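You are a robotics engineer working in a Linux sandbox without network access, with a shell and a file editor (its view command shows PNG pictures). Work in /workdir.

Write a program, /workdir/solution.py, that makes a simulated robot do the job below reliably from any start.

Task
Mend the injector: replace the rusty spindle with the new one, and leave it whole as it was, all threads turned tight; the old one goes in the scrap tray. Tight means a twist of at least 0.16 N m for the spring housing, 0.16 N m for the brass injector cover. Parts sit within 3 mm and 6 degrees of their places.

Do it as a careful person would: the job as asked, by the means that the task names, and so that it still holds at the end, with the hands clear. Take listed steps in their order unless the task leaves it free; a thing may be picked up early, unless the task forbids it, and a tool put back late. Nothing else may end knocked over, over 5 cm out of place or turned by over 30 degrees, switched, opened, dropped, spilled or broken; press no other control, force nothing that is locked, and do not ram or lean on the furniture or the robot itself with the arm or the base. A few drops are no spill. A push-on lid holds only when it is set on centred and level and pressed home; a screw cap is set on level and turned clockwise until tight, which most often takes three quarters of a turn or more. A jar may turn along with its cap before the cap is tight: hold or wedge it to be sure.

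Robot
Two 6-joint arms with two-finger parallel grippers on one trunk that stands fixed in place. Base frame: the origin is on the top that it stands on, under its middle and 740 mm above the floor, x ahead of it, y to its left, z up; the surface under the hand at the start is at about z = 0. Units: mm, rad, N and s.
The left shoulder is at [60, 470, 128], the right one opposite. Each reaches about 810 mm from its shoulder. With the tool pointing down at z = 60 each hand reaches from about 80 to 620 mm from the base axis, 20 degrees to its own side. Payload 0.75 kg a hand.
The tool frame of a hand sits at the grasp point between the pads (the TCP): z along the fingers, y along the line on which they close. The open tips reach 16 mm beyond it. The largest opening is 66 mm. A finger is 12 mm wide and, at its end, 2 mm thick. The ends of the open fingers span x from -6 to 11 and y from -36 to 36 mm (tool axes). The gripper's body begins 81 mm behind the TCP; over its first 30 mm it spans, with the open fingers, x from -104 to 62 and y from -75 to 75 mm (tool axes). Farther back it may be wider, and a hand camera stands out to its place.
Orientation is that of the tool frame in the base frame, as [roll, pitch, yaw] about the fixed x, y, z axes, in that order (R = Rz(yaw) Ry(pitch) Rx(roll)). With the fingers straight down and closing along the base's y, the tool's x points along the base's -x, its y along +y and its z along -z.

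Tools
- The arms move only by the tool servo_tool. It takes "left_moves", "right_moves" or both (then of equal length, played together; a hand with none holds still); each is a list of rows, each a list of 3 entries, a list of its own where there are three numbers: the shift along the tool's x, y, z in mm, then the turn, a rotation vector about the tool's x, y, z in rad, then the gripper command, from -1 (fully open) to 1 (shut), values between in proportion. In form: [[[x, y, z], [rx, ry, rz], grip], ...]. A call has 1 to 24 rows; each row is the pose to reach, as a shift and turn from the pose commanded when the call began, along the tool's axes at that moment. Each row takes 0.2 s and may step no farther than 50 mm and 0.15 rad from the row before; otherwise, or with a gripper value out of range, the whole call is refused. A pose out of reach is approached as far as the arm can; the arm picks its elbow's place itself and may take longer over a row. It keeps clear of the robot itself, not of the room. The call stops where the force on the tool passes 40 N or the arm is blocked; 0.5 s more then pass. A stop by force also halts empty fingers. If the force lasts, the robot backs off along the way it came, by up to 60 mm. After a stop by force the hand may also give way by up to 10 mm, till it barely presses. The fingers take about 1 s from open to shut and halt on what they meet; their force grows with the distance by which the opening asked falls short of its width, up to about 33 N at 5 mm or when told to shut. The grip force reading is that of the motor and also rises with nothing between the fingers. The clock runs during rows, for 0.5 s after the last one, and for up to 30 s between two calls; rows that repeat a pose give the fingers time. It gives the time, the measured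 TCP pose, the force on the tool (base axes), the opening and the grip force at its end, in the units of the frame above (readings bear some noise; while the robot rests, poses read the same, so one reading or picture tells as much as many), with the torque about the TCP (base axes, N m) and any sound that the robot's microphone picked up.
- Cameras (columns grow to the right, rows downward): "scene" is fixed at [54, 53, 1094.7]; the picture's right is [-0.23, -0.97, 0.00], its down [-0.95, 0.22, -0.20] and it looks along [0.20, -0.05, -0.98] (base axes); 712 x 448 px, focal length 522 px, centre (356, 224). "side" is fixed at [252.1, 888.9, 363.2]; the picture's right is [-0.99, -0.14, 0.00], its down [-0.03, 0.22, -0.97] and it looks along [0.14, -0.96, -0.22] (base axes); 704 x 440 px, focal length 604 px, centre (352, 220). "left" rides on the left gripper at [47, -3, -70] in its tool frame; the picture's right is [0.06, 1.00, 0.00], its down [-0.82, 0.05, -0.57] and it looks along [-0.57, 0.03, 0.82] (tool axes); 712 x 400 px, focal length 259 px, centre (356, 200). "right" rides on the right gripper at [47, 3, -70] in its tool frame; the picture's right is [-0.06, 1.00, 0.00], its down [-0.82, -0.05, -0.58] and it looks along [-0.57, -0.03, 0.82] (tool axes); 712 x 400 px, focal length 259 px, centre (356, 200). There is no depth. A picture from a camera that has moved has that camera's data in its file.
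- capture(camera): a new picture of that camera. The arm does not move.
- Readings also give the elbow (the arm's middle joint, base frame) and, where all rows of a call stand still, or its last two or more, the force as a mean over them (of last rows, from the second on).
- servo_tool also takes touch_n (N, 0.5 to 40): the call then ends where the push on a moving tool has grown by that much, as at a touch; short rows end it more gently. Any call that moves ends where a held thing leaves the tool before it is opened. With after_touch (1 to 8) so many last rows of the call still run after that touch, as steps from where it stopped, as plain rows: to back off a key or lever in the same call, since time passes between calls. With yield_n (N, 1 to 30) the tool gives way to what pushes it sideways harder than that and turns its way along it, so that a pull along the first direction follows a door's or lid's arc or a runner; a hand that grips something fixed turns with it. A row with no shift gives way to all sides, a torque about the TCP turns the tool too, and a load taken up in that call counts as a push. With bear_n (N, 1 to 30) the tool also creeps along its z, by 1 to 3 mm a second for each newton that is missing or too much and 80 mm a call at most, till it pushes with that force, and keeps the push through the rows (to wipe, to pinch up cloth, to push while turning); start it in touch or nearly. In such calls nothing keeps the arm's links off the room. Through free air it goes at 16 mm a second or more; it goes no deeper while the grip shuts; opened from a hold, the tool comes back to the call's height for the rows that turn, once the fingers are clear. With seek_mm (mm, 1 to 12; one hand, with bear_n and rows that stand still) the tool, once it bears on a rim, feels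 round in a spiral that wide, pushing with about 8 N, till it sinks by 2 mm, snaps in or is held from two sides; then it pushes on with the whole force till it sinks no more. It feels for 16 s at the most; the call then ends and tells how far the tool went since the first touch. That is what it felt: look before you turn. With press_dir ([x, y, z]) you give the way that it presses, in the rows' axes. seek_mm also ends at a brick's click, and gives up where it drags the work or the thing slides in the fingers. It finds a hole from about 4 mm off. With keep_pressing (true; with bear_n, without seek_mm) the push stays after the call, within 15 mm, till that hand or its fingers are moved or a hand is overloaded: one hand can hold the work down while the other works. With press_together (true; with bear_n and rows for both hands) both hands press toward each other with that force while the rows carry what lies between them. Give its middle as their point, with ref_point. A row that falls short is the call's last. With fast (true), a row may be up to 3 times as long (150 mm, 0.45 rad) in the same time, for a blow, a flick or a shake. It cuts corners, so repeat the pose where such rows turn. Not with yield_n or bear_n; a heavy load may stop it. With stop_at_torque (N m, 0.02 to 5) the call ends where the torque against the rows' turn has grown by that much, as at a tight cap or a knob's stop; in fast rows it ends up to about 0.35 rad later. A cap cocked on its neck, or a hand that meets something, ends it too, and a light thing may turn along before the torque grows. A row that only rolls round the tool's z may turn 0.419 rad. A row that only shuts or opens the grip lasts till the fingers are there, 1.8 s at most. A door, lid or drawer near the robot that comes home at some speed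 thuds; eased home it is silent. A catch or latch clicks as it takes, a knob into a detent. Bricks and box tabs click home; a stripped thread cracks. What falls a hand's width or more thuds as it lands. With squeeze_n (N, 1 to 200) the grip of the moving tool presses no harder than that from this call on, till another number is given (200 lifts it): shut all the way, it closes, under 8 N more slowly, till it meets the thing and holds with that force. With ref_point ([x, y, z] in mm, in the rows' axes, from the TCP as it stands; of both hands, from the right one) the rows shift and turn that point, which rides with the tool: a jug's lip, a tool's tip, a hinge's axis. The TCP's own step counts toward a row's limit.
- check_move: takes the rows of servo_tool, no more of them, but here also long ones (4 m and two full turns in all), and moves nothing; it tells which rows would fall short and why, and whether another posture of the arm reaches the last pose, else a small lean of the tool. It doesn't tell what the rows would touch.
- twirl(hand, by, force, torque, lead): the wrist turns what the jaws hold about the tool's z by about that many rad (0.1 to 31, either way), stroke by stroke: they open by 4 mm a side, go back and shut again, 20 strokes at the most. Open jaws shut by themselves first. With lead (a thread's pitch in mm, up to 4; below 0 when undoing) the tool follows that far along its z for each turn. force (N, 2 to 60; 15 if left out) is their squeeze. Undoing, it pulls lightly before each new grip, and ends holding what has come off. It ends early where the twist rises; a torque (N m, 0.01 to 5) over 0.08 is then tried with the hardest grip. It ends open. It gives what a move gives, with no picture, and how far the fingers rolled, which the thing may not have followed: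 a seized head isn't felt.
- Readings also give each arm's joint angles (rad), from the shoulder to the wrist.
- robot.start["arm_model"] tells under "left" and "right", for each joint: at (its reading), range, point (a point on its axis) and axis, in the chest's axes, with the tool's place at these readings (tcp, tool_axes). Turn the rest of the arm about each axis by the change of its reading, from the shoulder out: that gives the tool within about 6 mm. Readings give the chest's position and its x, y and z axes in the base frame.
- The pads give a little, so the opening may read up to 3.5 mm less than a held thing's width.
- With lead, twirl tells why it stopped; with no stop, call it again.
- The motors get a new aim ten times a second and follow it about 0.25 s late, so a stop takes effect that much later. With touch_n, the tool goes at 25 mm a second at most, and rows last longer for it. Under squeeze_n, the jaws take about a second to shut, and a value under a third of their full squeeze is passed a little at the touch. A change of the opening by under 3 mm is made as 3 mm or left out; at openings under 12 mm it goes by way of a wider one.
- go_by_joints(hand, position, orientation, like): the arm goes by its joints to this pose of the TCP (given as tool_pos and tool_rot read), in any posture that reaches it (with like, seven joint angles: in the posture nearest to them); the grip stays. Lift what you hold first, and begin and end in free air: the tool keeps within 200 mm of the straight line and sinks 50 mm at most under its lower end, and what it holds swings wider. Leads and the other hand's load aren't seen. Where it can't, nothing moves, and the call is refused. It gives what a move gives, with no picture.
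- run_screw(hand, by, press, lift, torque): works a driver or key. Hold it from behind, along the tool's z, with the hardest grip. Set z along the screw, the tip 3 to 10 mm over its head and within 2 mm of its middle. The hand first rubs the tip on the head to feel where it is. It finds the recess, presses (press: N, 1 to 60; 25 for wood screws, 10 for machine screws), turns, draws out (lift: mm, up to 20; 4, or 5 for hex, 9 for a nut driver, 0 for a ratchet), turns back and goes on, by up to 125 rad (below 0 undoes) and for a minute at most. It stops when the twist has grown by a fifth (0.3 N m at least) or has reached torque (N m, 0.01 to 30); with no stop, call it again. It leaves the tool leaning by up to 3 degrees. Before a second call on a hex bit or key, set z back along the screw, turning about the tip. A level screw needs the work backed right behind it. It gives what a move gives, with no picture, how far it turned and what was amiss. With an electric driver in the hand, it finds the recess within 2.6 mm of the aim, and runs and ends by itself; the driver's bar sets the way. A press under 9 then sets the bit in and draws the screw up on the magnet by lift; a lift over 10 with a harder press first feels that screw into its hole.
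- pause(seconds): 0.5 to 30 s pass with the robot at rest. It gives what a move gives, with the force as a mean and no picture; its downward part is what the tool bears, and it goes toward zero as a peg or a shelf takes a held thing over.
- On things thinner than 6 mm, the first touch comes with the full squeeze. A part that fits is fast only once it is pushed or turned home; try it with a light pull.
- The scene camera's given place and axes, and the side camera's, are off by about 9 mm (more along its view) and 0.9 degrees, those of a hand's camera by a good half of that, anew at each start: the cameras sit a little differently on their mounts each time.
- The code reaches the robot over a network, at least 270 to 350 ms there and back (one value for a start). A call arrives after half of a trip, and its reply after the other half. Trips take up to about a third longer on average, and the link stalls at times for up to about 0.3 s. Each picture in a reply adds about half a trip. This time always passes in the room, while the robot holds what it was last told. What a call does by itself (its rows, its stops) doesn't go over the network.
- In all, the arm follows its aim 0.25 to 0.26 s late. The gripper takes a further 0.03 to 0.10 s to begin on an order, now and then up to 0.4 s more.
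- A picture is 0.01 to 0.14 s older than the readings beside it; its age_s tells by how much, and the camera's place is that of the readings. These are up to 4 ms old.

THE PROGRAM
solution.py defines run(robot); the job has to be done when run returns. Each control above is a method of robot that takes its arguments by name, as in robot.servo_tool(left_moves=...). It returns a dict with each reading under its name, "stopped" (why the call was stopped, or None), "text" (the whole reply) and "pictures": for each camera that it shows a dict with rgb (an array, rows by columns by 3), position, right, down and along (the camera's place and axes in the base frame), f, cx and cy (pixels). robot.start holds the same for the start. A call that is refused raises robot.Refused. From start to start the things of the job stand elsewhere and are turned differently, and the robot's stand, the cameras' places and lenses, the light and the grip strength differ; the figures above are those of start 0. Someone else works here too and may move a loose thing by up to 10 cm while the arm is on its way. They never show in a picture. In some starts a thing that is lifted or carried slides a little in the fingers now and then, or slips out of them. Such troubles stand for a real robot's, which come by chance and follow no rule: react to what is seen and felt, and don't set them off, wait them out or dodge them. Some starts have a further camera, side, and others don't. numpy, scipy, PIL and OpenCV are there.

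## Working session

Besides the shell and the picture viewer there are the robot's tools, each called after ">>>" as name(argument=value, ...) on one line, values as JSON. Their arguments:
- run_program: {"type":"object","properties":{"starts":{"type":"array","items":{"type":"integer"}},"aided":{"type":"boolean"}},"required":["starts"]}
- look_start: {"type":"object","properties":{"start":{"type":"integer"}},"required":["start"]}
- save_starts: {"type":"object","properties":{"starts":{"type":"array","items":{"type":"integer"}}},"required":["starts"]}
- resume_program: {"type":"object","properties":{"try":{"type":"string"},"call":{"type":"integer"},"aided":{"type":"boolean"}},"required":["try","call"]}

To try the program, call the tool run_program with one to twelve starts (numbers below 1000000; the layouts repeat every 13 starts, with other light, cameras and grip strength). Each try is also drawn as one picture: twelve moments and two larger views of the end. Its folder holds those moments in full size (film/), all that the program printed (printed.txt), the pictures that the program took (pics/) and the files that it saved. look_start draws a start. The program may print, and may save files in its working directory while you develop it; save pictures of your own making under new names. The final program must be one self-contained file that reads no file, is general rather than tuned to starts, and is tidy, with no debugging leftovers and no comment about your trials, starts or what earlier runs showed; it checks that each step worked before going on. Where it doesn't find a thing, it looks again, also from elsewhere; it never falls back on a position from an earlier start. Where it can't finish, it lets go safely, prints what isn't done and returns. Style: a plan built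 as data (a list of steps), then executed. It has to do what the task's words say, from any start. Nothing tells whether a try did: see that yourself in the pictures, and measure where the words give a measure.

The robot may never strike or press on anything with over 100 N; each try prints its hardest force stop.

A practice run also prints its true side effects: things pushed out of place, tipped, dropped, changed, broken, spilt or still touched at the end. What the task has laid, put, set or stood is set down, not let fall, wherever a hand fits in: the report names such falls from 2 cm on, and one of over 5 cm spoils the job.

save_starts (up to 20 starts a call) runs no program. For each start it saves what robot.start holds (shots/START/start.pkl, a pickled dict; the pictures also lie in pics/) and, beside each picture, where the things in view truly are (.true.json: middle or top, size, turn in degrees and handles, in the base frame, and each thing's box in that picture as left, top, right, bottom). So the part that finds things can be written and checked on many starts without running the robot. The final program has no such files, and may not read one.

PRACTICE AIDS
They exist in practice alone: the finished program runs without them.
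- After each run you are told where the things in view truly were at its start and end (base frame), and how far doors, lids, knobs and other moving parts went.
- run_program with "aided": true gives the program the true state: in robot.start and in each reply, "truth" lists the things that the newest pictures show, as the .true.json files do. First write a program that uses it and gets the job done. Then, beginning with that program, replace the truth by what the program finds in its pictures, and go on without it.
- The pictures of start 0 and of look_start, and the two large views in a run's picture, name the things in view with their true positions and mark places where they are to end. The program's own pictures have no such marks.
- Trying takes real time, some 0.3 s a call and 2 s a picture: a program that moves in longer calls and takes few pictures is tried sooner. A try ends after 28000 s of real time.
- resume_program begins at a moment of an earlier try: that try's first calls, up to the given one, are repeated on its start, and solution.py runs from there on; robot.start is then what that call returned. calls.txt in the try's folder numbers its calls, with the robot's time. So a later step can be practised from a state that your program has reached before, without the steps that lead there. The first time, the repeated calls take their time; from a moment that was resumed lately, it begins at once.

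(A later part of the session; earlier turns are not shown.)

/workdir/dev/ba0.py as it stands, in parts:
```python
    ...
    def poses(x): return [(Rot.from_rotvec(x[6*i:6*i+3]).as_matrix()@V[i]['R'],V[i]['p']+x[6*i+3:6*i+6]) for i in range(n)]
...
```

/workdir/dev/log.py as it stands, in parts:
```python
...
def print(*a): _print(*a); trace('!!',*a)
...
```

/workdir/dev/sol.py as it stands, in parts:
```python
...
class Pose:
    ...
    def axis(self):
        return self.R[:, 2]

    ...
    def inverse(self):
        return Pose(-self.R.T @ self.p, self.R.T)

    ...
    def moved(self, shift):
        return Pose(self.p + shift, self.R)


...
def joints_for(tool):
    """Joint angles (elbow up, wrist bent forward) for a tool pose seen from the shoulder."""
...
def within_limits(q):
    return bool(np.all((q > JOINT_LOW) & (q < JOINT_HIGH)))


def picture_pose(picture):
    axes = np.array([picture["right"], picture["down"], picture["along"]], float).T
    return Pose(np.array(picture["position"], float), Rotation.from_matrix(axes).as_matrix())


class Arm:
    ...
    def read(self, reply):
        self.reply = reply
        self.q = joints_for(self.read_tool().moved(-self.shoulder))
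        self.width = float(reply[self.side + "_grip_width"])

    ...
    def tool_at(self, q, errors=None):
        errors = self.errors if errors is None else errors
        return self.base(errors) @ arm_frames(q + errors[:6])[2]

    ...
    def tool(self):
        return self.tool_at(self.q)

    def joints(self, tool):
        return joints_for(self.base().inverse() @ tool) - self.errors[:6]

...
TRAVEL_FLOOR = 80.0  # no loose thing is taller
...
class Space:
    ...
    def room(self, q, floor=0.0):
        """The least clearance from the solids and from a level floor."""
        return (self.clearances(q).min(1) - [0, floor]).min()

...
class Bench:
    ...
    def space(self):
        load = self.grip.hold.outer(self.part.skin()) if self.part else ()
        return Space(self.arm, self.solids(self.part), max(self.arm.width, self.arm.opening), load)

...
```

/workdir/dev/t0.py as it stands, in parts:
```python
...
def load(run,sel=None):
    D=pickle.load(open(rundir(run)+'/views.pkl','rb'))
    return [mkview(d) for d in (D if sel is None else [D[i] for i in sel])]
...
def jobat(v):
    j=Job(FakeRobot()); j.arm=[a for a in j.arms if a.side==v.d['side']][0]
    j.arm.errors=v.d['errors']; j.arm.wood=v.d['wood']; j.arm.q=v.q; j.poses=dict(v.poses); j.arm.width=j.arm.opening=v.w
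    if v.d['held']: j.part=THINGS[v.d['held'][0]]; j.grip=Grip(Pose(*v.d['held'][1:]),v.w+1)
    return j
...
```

View /workdir/m0.png

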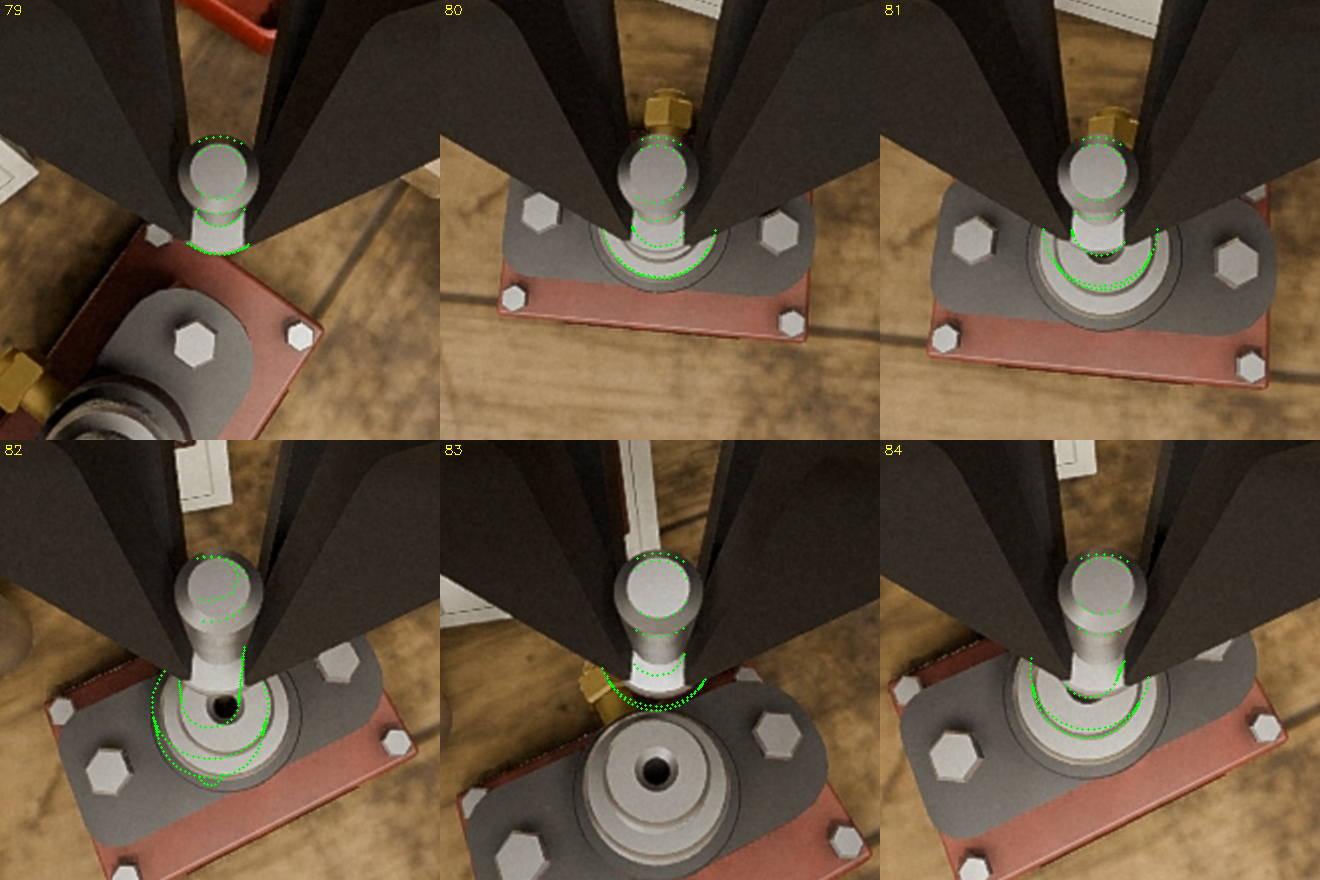

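```bash
cd /workdir && echo ---27; sed -n '/== draw the rusty spindle out 0/,/== lay the rusty/p;/== fit the cover 0/,/== tighten the cover/p' runs/023_start27/log.txt | grep -av "^notice\|  .view" | cut -c1-250; echo ---31; sed -n '/== fit the collar 0/,/== fit the spring housing/p' runs/023_start31/log.txt | grep -av "^notice" | cut -c1-250;  echo ---37; sed -n '/== fit the new spindle 0/,/== fit the spring 0/p;/== fit the collar 0/,/== fit the spring housing/p' runs/023_start37/log.txt | grep -av "^notice" | cut -c1-250; tail -32 runs/023_start37/log.txt | cut -c1-250 | head -22
```

```text
---27
== draw the rusty spindle out 0 498.20
!! Trouble in the step 'draw the rusty spindle out': the left arm fell short
== draw the rusty spindle out 1 503.70
refit rusty spindle [234.7  188.72  64.64] [-0.54  0.3   0.64] 0.77 785
  way left 2.80 0.45 [-0.97  0.28  1.61  0.03  1.72 -0.15]
refit rusty spindle [235.08 188.6   64.6 ] [ 0.39 -0.12 -0.04] 0.67 155
refit rusty spindle [235.04 188.37  64.55] [-0.05 -0.23 -0.05] 0.67 151
closed rusty spindle 8.50 | true [  0.   1. 102.] tilt 1
measure rusty spindle [-8.56 -0.75 60.76] [0.19 7.56 0.01] [0.79, 0.47, 0.41, 0.66] 125
bias rusty spindle [ 1.38 -0.07 -2.66] [ 6.42 -0.07 -1.01]
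measure rusty spindle [-8.98 -0.07 61.72] [-0.59  0.03 -0.  ] [0.55, 0.55, 0.73, 0.35] 129
== lay the rusty spindle in the scrap tray 0 545.20
== fit the cover 0 1072.20
refit brass injector cover [221.8  426.51  -0.09] [-0.3  -2.    1.19] 0.64 681
  way left 0.00 0.13 [-0.27 -0.48  2.61  0.11  1.04  0.02]
refit brass injector cover [222.32 426.45  -0.25] [ 0.52 -0.07 -0.16] 0.72 227
refit brass injector cover [222.87 426.34  -0.24] [ 0.55 -0.11  0.01] 0.73 208
closed brass injector cover 46.90 | true [-21. 237.  40.] tilt 0
measure brass injector cover [-1.74  0.13 63.57] [-0.27 -0.85  0.  ] [0.77, 0.77, 0.76, 0.76] 159
bias brass injector cover [ 0.08 -0.   -0.16] [-0.52  0.25 -0.47]
   ~reply 1116.70 stopped in row 8 (left hand): the held thing left the tool; the commanded pose is now the measured one ['stopped in row 8 (left hand): the held thing left the tool; the commanded pose is now the measured one']
!! Trouble in the step 'fit the cover': the left arm was stopped: stopped in row 8 (left hand): the held thing left the tool; the commanded pose is now the measured one
== fit the cover 1 1116.70
search brass injector cover [(array([327.,  19.,  26.]), 0.51, np.float64(0.2)), (array([299., 221.,  24.]), 0.31, 0.28), (array([219., 426.,  41.]), 0.61, 0.59)]
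refit brass injector cover [219.21 426.07   0.38] [ 0.08  0.13 -0.14] 0.62 681
  way left 0.00 2.39 [-0.27 -0.49  2.62  0.11  1.04 -0.51]
refit brass injector cover [219.56 426.24   0.26] [ 0.35  0.17 -0.11] 0.63 226
refit brass injector cover [219.95 426.19   0.19] [ 0.39 -0.05 -0.07] 0.69 212
closed brass injector cover 47.30 | true [-23. 236.  40.] tilt 0
measure brass injector cover [-1.22 -0.   63.76] [ 0.07 -0.47 -0.  ] [0.74, 0.74, 0.74, 0.74] 162
bias brass injector cover [-0.07  0.01  0.14] [-0.33 -0.32  0.03]
measure brass injector cover [-1.25 -0.13 63.68] [ 0.   -0.04 -0.  ] [0.83, 0.83, 0.83, 0.83] 161
measure brass injector cover [-1.41 -0.56 63.72] [ 0.08 -0.02 -0.  ] [0.72, 0.72, 0.72, 0.72] 160
measure brass injector cover [-0.95 -0.27 63.44] [-0.22  0.21 -0.  ] [0.71, 0.71, 0.71, 0.72] 161
aligned brass injector cover [-0.17  0.03 72.15] | true [  0.   1. 191.] tilt 0
  want 136.00 [ -0.62   0.8  137.19]
  want 126.00 [ -0.26   0.65 128.3 ]
  want 116.00 [ -0.18   0.83 117.39]
  want 106.00 [  0.14   0.78 107.54]
  want 96.00 [-0.56  1.4  97.6 ]
  want 86.00 [-0.45  0.65 87.48]
  at thread [ 0.37 -0.85  5.81]
measure brass injector cover [-0.66  0.51 63.02] [-0.77 -0.01 -0.  ] [0.8, 0.8, 0.8, 0.8] 160
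inserted brass injector cover [-0.36 -0.55  0.23] [-0.01 -0.    1.  ] | true [  0.   0. 119.] tilt 0
refit brass injector cover [234.63 188.44  78.96] [-0.61  0.03 -0.04] 0.66 682
== tighten the cover 0 1248.50
---31
== fit the collar 0 808.30
   [view 99]
   [view 100]
   [view 101]
refit bronze spring collar [348.93  98.32  -0.18] [ 0.21 -0.02 -0.17] 0.88 466
  way left 0.00 5.53 [-0.91  0.55  1.5   0.11  1.13 -0.05]
   ~moved 836.80 bronze spring collar [352.0, 112.0, 6.0] -> [415.0, 51.0, 6.0] 0 tool [350.43  96.44  32.46]
   [view 102]
refit bronze spring collar [348.62  96.08  -0.19] [-0.31 -2.24 -0.  ] 0.16 155
!! Trouble in the step 'fit the collar': the bronze spring collar is no longer there
== fit the collar 1 836.80
   [view 103]
   [view 104]
   [view 105]
   [view 106]
search bronze spring collar [(array([295., -55.,   9.]), 0.44, 0.39), (array([326., -19.,  13.]), 0.51, 0.43), (array([381., 204.,  14.]), 0.53, 0.44)]
!! Trouble in the step 'fit the collar': the bronze spring collar is out of reach
== fit the collar 2 863.80
   [view 107]
   [view 108]
   [view 109]
   [view 110]
search bronze spring collar [(array([338., -13.,  15.]), 0.49, 0.44), (array([411.,  41.,  11.]), 0.56, 0.47), (array([410.,  35.,   6.]), 0.59, 0.51)]
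   [view 111]
   [view 112]
   [view 113]
refit bronze spring collar [411.43  34.98   0.23] [ 1.07 -0.01 -0.86] 0.87 466
  way left 0.00 8.21 [-0.9   0.86  0.93  0.11  1.4   1.8 ]
   [view 114]
refit bronze spring collar [410.91  35.7    0.12] [-0.52  0.73 -0.11] 0.81 155
   [view 115]
refit bronze spring collar [410.98  35.26   0.  ] [ 0.07 -0.44 -0.12] 0.75 155
closed bronze spring collar 19.80 | true [ 176. -149.    6.] tilt 0
   [view 116]
measure bronze spring collar [ 2.71  0.43 18.34] [-1.18  3.82  0.  ] [0.77, 0.77, 0.77, 0.77] 113
bias bronze spring collar [-0.38  0.03  0.72] [-0.43 -0.47  0.72]
   [view 117]
measure bronze spring collar [ 3.16  0.39 17.13] [ 0.38 -1.09  0.  ] [0.71, 0.72, 0.73, 0.73] 109
   [view 118]
measure bronze spring collar [ 2.43  0.39 18.2 ] [ 0.73 -2.04  0.  ] [0.77, 0.77, 0.77, 0.77] 114
   [view 119]
measure bronze spring collar [ 2.66  0.39 17.88] [-0.6  -0.13 -0.  ] [0.75, 0.75, 0.75, 0.75] 113
aligned bronze spring collar [-0.13 -0.37 11.81] | true [  0.   0. 146.] tilt 1
   [view 120]
measure bronze spring collar [ 2.4   0.63 18.3 ] [-0.78  0.89  0.  ] [0.83, 0.83, 0.83, 0.83] 116
inserted bronze spring collar [ 2.01 -1.7   0.52] [-0.01 -0.02  1.  ] | true [  2.  -1. 136.] tilt 2
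   [view 121]
   [view 122]
   [view 123]
refit bronze spring collar [239.75 189.54 129.63] [ 0.05 -0.35 -0.37] 0.78 466
== fit the spring housing 0 984.20
---37
== fit the new spindle 0 631.60
   [view 73]
   [view 74]
   [view 75]
refit new spindle [243.97  32.58  15.62] [ 0.14 -0.08  0.15] 0.63 949
  way left 7.00 6.50 [-1.06  0.33  1.88 -0.18  0.79  0.76]
   [view 76]
refit new spindle [243.73  33.41  15.66] [-0.24  0.83  0.04] 0.58 328
   [view 77]
refit new spindle [243.72  33.42  15.65] [-0.01  0.02 -0.01] 0.72 223
closed new spindle 8.70 | true [   2. -131.   10.] tilt 98
   [view 78]
measure new spindle [-48.51  -1.17  21.47] [ 0.38  3.55 -0.  ] [0.63, 0.36, 0.5, 0.59] 27
bias new spindle [-1.35  0.06  1.83] [ 2.5  -1.06  4.72]
   [view 79]
measure new spindle [-51.07  -0.09  15.23] [-1.17 -0.69  0.07] [0.59, 0.54, 0.68, 0.59] 118
   [view 80]
measure new spindle [-50.1    0.08  14.9 ] [-1.81  0.97 -0.  ] [0.66, 0.57, 0.65, 0.67] 115
   [view 81]
measure new spindle [-49.22   0.12  15.7 ] [-1.26  1.55 -0.  ] [0.71, 0.71, 0.71, 0.71] 115
aligned new spindle [-0.31  0.41 32.26] | true [  1.  -3. 131.] tilt 2
  want 81.00 [ 0.59 -1.59 83.37]
  want 71.00 [ 2.27 -4.39 82.19]
   [view 82]
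measure new spindle [-50.1   -0.09   8.22] [ 0.2  -7.79  0.  ] [0.65, 0.65, 0.65, 0.52] 109
inserted new spindle [ 0.06  2.81 18.3 ] [ 0.03 -0.1   0.99] | true [  2.  -4. 118.] tilt 8
!! Trouble in the step 'fit the new spindle': the new spindle did not slide on
== fit the new spindle 1 710.10
   [view 83]
measure new spindle [-50.88   0.15  10.27] [ 0.8   1.22 -0.  ] [0.64, 0.64, 0.63, 0.65] 112
down new spindle [-0.5   1.65  1.92] | true [ -22. -129.   11.] tilt 99
   [view 84]
refit new spindle [192.61  52.64  16.25] [-0.49 -1.27 -0.02] 0.58 338
   [view 85]
   [view 86]
   [view 87]
refit new spindle [192.19  52.12  15.91] [-0.42 -0.52 -0.35] 0.61 947
  way left 6.40 7.79 [-0.97  0.44  1.73 -0.43  1.06  1.89]
   [view 88]
refit new spindle [192.88  52.7   15.86] [ 0.7   0.58 -0.04] 0.64 320
   [view 89]
refit new spindle [192.76  52.96  15.85] [-0.13  0.26 -0.01] 0.65 307
closed new spindle 8.70 | true [ -21. -131.   10.] tilt 98
   [view 90]
measure new spindle [-49.79  -0.88  24.08] [2.69 0.87 0.  ] [0.61, 0.61, 0.6, 0.61] 121
bias new spindle [ 0.21 -0.01 -0.3 ] [ 0.06 -0.17 -0.4 ]
   [view 91]
measure new spindle [-50.54  -1.24  24.24] [ 1.25 -0.76  0.  ] [0.67, 0.67, 0.67, 0.67] 124
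   [view 92]
measure new spindle [-49.45  -0.5   24.38] [-3.37  1.39  0.  ] [0.7, 0.7, 0.69, 0.7] 122
   [view 93]
measure new spindle [-49.03  -0.07  24.46] [-1.42  0.48  0.  ] [0.72, 0.72, 0.7, 0.72] 120
aligned new spindle [ 0.3   0.13 32.74] | true [  1.  -1. 133.] tilt 2
  want 81.00 [-0.35  0.74 80.25]
  want 71.00 [-0.69  0.99 68.89]
   [view 94]
measure new spindle [-49.54  -0.44  22.93] [ 0.82 -1.69 -0.  ] [0.71, 0.71, 0.7, 0.71] 104
inserted new spindle [0.12 1.35 1.25] [ 0.   -0.01  1.  ] | true [  0.  -1. 102.] tilt 3
   [view 95]
   [view 96]
   [view 97]
refit new spindle [245.83 200.12  63.86] [ 0.07 -0.41 -0.14] 0.72 787
== fit the spring 0 859.70
== fit the collar 0 950.90
!! Trouble in the step 'fit the collar': the bronze spring collar is out of reach
== fit the collar 1 950.90
   [view 111]
   [view 112]
   [view 113]
   [view 114]
search bronze spring collar [(array([210., 262.,  15.]), 0.45, np.float64(0.39)), (array([355., 243.,  11.]), 0.52, 0.46), (array([136., 202.,   5.]), 0.82, 0.7)]
   [view 115]
   [view 116]
   [view 117]
refit bronze spring collar [136.35 202.07   0.69] [0.2  0.38 0.34] 0.83 468
  way left 0.00 6.91 [-1.3   0.02  2.32  0.    0.83  0.02]
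   ~moved 1004.60 bronze spring collar [131.0, 202.0, 6.0] -> [113.0, 260.0, 6.0] 0 tool [137.63 199.02  33.3 ]
   [view 118]
refit bronze spring collar [138.16 201.71   0.7 ] [ 1.82 -0.36  0.01] 0.16 156
!! Trouble in the step 'fit the collar': the bronze spring collar is no longer there
== fit the collar 2 1004.60
   [view 119]
   [view 120]
   [view 121]
   [view 122]
search bronze spring collar [(array([357., 253.,  11.]), 0.61, 0.49), (array([357., 253.,  11.]), 0.61, 0.49), (array([119., 260.,   6.]), 0.82, 0.77)]
   [view 123]
   [view 124]
   [view 125]
refit bronze spring collar [118.65 260.     0.84] [-0.14 -0.12  0.23] 0.84 468
  way left 0.00 6.15 [-1.3  -0.16  2.53  0.    0.79  0.01]
   [view 126]
refit bronze spring collar [119.06 260.25   0.8 ] [ 0.41  0.24 -0.04] 0.88 155
   [view 127]
refit bronze spring collar [118.76 260.09   0.71] [-0.3  -0.16 -0.09] 0.86 156
closed bronze spring collar 19.70 | true [-127.   60.    6.] tilt 0
   [view 128]
measure bronze spring collar [ 1.34 -0.07 18.5 ] [-0.4   0.89 -0.  ] [0.86, 0.86, 0.87, 0.86] 109
bias bronze spring collar [-0.05  0.    0.1 ] [-1.   -0.69 -0.37]
   [view 129]
measure bronze spring collar [ 0.69  0.09 19.34] [-0.11 -1.05  0.  ] [0.85, 0.85, 0.85, 0.84] 113
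   [view 130]
measure bronze spring collar [ 0.73  0.02 19.24] [-0.25  0.26 -0.  ] [0.75, 0.74, 0.75, 0.75] 112
   [view 131]
measure bronze spring collar [ 0.74 -0.03 19.21] [ 0.42 -0.17  0.  ] [0.77, 0.77, 0.77, 0.77] 112
aligned bronze spring collar [-0.48  0.01 10.85] | true [  0.   1. 147.] tilt 0
   [view 132]
measure bronze spring collar [ 0.39  0.07 19.61] [ 0.09 -0.55 -0.  ] [0.84, 0.84, 0.84, 0.84] 114
inserted bronze spring collar [-0.1  -1.06 -0.96] [-0.01  0.01  1.  ] | true [ -1.   0. 136.] tilt 0
   [view 133]
   [view 134]
   [view 135]
refit bronze spring collar [245.1  200.33 130.  ] [-0.66 -0.2  -0.  ] 0.80 468
== fit the spring housing 0 1119.80
snug -1.45 0.05 0.24
snug -1.43 0.05 0.29
snug -1.40 0.05 0.29
snug -1.38 0.05 0.31
snug -1.35 0.05 0.27
snug -1.32 0.05 0.27
snug -1.30 0.05 0.23
snug -1.28 0.06 0.34
stroke 19.92 None -0.38 [243.57 200.15 135.89]
   [view 175]
   [view 176]
   [view 177]
refit brass injector cover [245.8  200.46  74.38] [ 0.04 -0.07  0.38] 0.75 685
notice leaflet 0.91 90
notice scrap tray 0.90 203
notice spindle block 0.77 76
== withdraw the hand 0 1603.90
!! Trouble in the step 'withdraw the hand': there is no clear way for the left arm
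== withdraw the hand 1 1603.90
!! Trouble in the step 'withdraw the hand': there is no clear way for the left arm
== withdraw the hand 2 1606.00
!! Trouble in the step 'withdraw the hand': there is no clear way for the left arm
```

```bash
cd /workdir && sed -n '/== set the spring aside 0/,/== draw the rusty spindle out 1/p' runs/023_start27/log.txt | tail -12 | cut -c1-200; grep -a " 49[0-9]\.\| 50[0-9]\." runs/023_start27/calls.txt; echo; grep -a "search\|notice.* 0\.[0-3]" runs/023_start37/log.txt | cut -c1-220; cd dev; python3 - <<'EOF'
from t0 import *
V=load('023_start37',[-1]); j=jobat(V[0]); print({t.name:p.p.round() for t,p in j.poses.items()}, V[0].truth['leaflet'])
import pickle
print(open('/workdir/runs/023_start37/calls.txt').read()[:100])
V=load('023_start37',[0,110]); print(V[0].q); print({t.name:(p.p.round(),p.axis.round(1)) for t,p in V[1].poses.items()})
V=load('023_start27'); 
for v in V:
    if 480<v.d['clock']<515: print(v.d['clock'],v.q,v.tool.p)
EOF
ls /workdir/runs/023_start37/; ls /workdir/runs/023_start37/pics | head -5
```

```text
measure blue pressure spring [ 2.15  0.14 23.33] [-0.6  -0.28 -0.  ] [0.67, 0.68, 0.68, 0.68] 121
bias blue pressure spring [-0.36  0.03  0.67] [-0.96 -0.19  0.35]
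   [view 55]
measure blue pressure spring [ 2.57  0.48 22.91] [-0.59  0.35 -0.  ] [0.7, 0.7, 0.7, 0.7] 145
   [view 56]
measure blue pressure spring [ 1.5   0.16 23.36] [ 0.6  -2.54 -0.  ] [0.67, 0.66, 0.66, 0.65] 138
down blue pressure spring [-0.61 -0.58 -1.7 ] | true [-99.  16.  13.] tilt 2
   [view 57]
refit blue pressure spring [136.68 207.98  -0.14] [ 2.27  0.28 -0.14] 0.75 195
== draw the rusty spindle out 0 498.20
!! Trouble in the step 'draw the rusty spindle out': the left arm fell short
== draw the rusty spindle out 1 503.70
220 491.3 s servo_tool
221 493.0 s servo_tool
222 495.4 s servo_tool
223 496.7 s servo_tool
224 498.2 s servo_tool
225 498.5 s capture
226 501.8 s servo_tool
227 503.7 s servo_tool
228 504.9 s servo_tool
229 509.0 s servo_tool
230 509.4 s capture

search leaflet [(array([-246.,  128.,  131.]), 0.78, 0.44), (array([483., 196., 133.]), 0.53, 0.51), (array([468., 302., 134.]), 0.9, 0.86)]
search scrap tray [(array([354.,  -6.,  13.]), 0.45, 0.44), (array([321.,  -5.,  14.]), 0.52, 0.51), (array([338., -21.,  12.]), 0.85, 0.82)]
search brass injector cover [(array([ 579., -160.,  114.]), 0.27, 0.26), (array([246., 200., 114.]), 0.7, 0.69), (array([246., 200., 114.]), 0.7, 0.69)]
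search injector [(array([246., 201.,  47.]), 0.68, 0.67), (array([246., 201.,  47.]), 0.68, 0.67), (array([246., 201.,  47.]), 0.68, 0.67)]
search spindle block [(array([ 612., -388.,   15.]), 0.39, 0.37), (array([196., -79.,  16.]), 0.43, 0.41), (array([201., -46.,  16.]), 0.82, 0.78)]
search new spindle [(array([-75., 421.,  10.]), 0.39, 0.36), (array([-73., 419.,   9.]), 0.43, 0.4), (array([248.,  70.,  10.]), 0.53, 0.52)]
notice bronze spring collar 0.00 0
notice bronze spring collar 0.27 143
search bronze spring collar [(array([281., 327.,  12.]), 0.63, 0.33), (array([274., 307.,  10.]), 0.55, 0.38), (array([280., 323.,  11.]), 0.59, 0.47)]
search rusty spindle [(array([346., -15.,  13.]), 0.33, 0.32), (array([341., -12.,  14.]), 0.64, 0.62), (array([341., -12.,  14.]), 0.64, 0.62)]
notice bronze spring collar 0.38 163
notice bronze spring collar 0.00 0
notice bronze spring collar 0.39 168
search bronze spring collar [(array([210., 262.,  15.]), 0.45, np.float64(0.39)), (array([355., 243.,  11.]), 0.52, 0.46), (array([136., 202.,   5.]), 0.82, 0.7)]
notice brass injector cover 0.00 8
search bronze spring collar [(array([357., 253.,  11.]), 0.61, 0.49), (array([357., 253.,  11.]), 0.61, 0.49), (array([119., 260.,   6.]), 0.82, 0.77)]
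notice scrap tray 0.00 0
{'leaflet': array([468., 302.,   1.]), 'scrap tray': array([338., -18.,   1.]), 'brass injector cover': array([246., 201.,  74.]), 'injector': array([246., 201.,   0.]), 'spindle block': array([201., -46.,   1.]), 'new spindle': array([246., 200.,  64.]), 'blue pressure spring': array([245., 201., 105.]), 'spring housing': array([246., 200.,  84.]), 'bronze spring collar': array([245., 200., 130.])} {'name': 'leaflet', 'centre': [465.0, 301.0, 133.0], 'size': [420.0, 193.0, 265.0], 'yaw': -83.0, 'tilt': 0, 'foot_top_z': [0.0, 265.0]}
1 1.0 s servo_tool
2 2.8 s servo_tool
3 3.2 s capture
4 5.7 s servo_tool
5 6.1 s capture
6 8.9 s ser
[-0.25 -0.31  1.54 -0.    1.9   0.  ]
{'leaflet': (array([468., 302.,   1.]), array([0., 0., 1.])), 'scrap tray': (array([338., -18.,   1.]), array([0., 0., 1.])), 'brass injector cover': (array([296., 341.,  -0.]), array([0., 0., 1.])), 'injector': (array([246., 201.,   0.]), array([0., 0., 1.])), 'spindle block': (array([201., -46.,   1.]), array([0., 0., 1.])), 'new spindle': (array([246., 200.,  64.]), array([0., 0., 1.])), 'blue pressure spring': (array([246., 201., 105.]), array([0., 0., 1.])), 'bronze spring collar': (array([285., 324.,  11.]), array([-1. , -0.2,  0. ])), 'spring housing': (array([336., 231.,  -0.]), array([0., 0., 1.]))}
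488.1 [-1.3  -0.18  2.16  0.12  1.21  1.61] [133.66 206.97 118.67]
498.2 [-1.33  0.    2.34  0.18  0.83  1.53] [133.99 206.44  21.19]
509.0 [-1.01 -0.08  1.84  0.11  1.4   1.9 ] [235.15 189.94 180.09]
514.5 [-1.01 -0.06  1.83  0.11  1.41  0.07] [236.52 188.8  175.69]
calls.txt
film
film.png
log.txt
pics
printed.txt
solution.py
views.pkl
000_left.json
000_left.png
000_right.json
000_right.png
000_scene.json
```

```bash
cd /workdir/dev; python3 - <<'EOF'
from t0 import *
import json
V=load('023_start37',[-1]); j=jobat(V[0]); sp=j.space()
d=json.load(open('/workdir/runs/023_start37/pics/000_left.json')); print(d)
a=j.arm; home=joints_for((picture_pose(d)@a.mount.inverse()).moved(-a.shoulder)); print(home, a.tool_at(home).p, a.q)
for lift in [0,.05,.1,.17,.25,.35,.5]:
    L=lift*np.eye(6)[1]; print(lift,np.round([sp.room(q,TRAVEL_FLOOR) for q in np.linspace(a.q-L,home-L,20)]))
print(within_limits(a.joints(a.tool_at(home))))
EOF
```

```text
{'position': [220.4, 385.5, 463.9], 'right': [-0.0592, 0.9982, 0.0035], 'down': [0.8209, 0.0467, 0.5692], 'along': [0.568, 0.0365, -0.8222], 'f': 259.3, 'cx': 356.0, 'cy': 200.0, 'age_s': 0.017}
[-0.37 -0.29  1.3  -0.    2.15 -0.38] [271.89 388.91 393.71] [-0.97 -0.1   1.81 -0.    1.44  1.92]
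0 [ 21.  33.  44.  55.  67.  78.  90. 101. 112. 112. 112. 112. 112. 112. 112. 112. 112. 111. 111. 111.]
0.05 [ 36.  47.  58.  70.  81.  92. 103. 112. 112. 112. 112. 112. 111. 111. 111. 111. 111. 110. 110. 110.]
0.1 [ 50.  62.  73.  84.  95. 106. 112. 111. 111. 111. 111. 111. 110. 110. 110. 110. 109. 109. 109. 108.]
0.17 [ 70.  81.  92. 103. 111. 110. 110. 110. 110. 109. 109. 109. 108. 108. 107. 107. 107. 106. 106. 105.]
0.25 [ 93. 103. 109. 109. 108. 108. 108. 107. 107. 106. 106. 105. 105. 104. 103. 103. 102. 102. 101. 100.]
0.35 [106. 105. 105. 104. 104. 103. 102. 102. 101. 100. 100.  99.  98.  98.  97.  96.  95.  94.  94.  93.]
0.5 [96. 95. 95. 94. 93. 92. 91. 90. 89. 88. 87. 86. 85. 84. 83. 82. 81. 80. 79. 78.]
False
```

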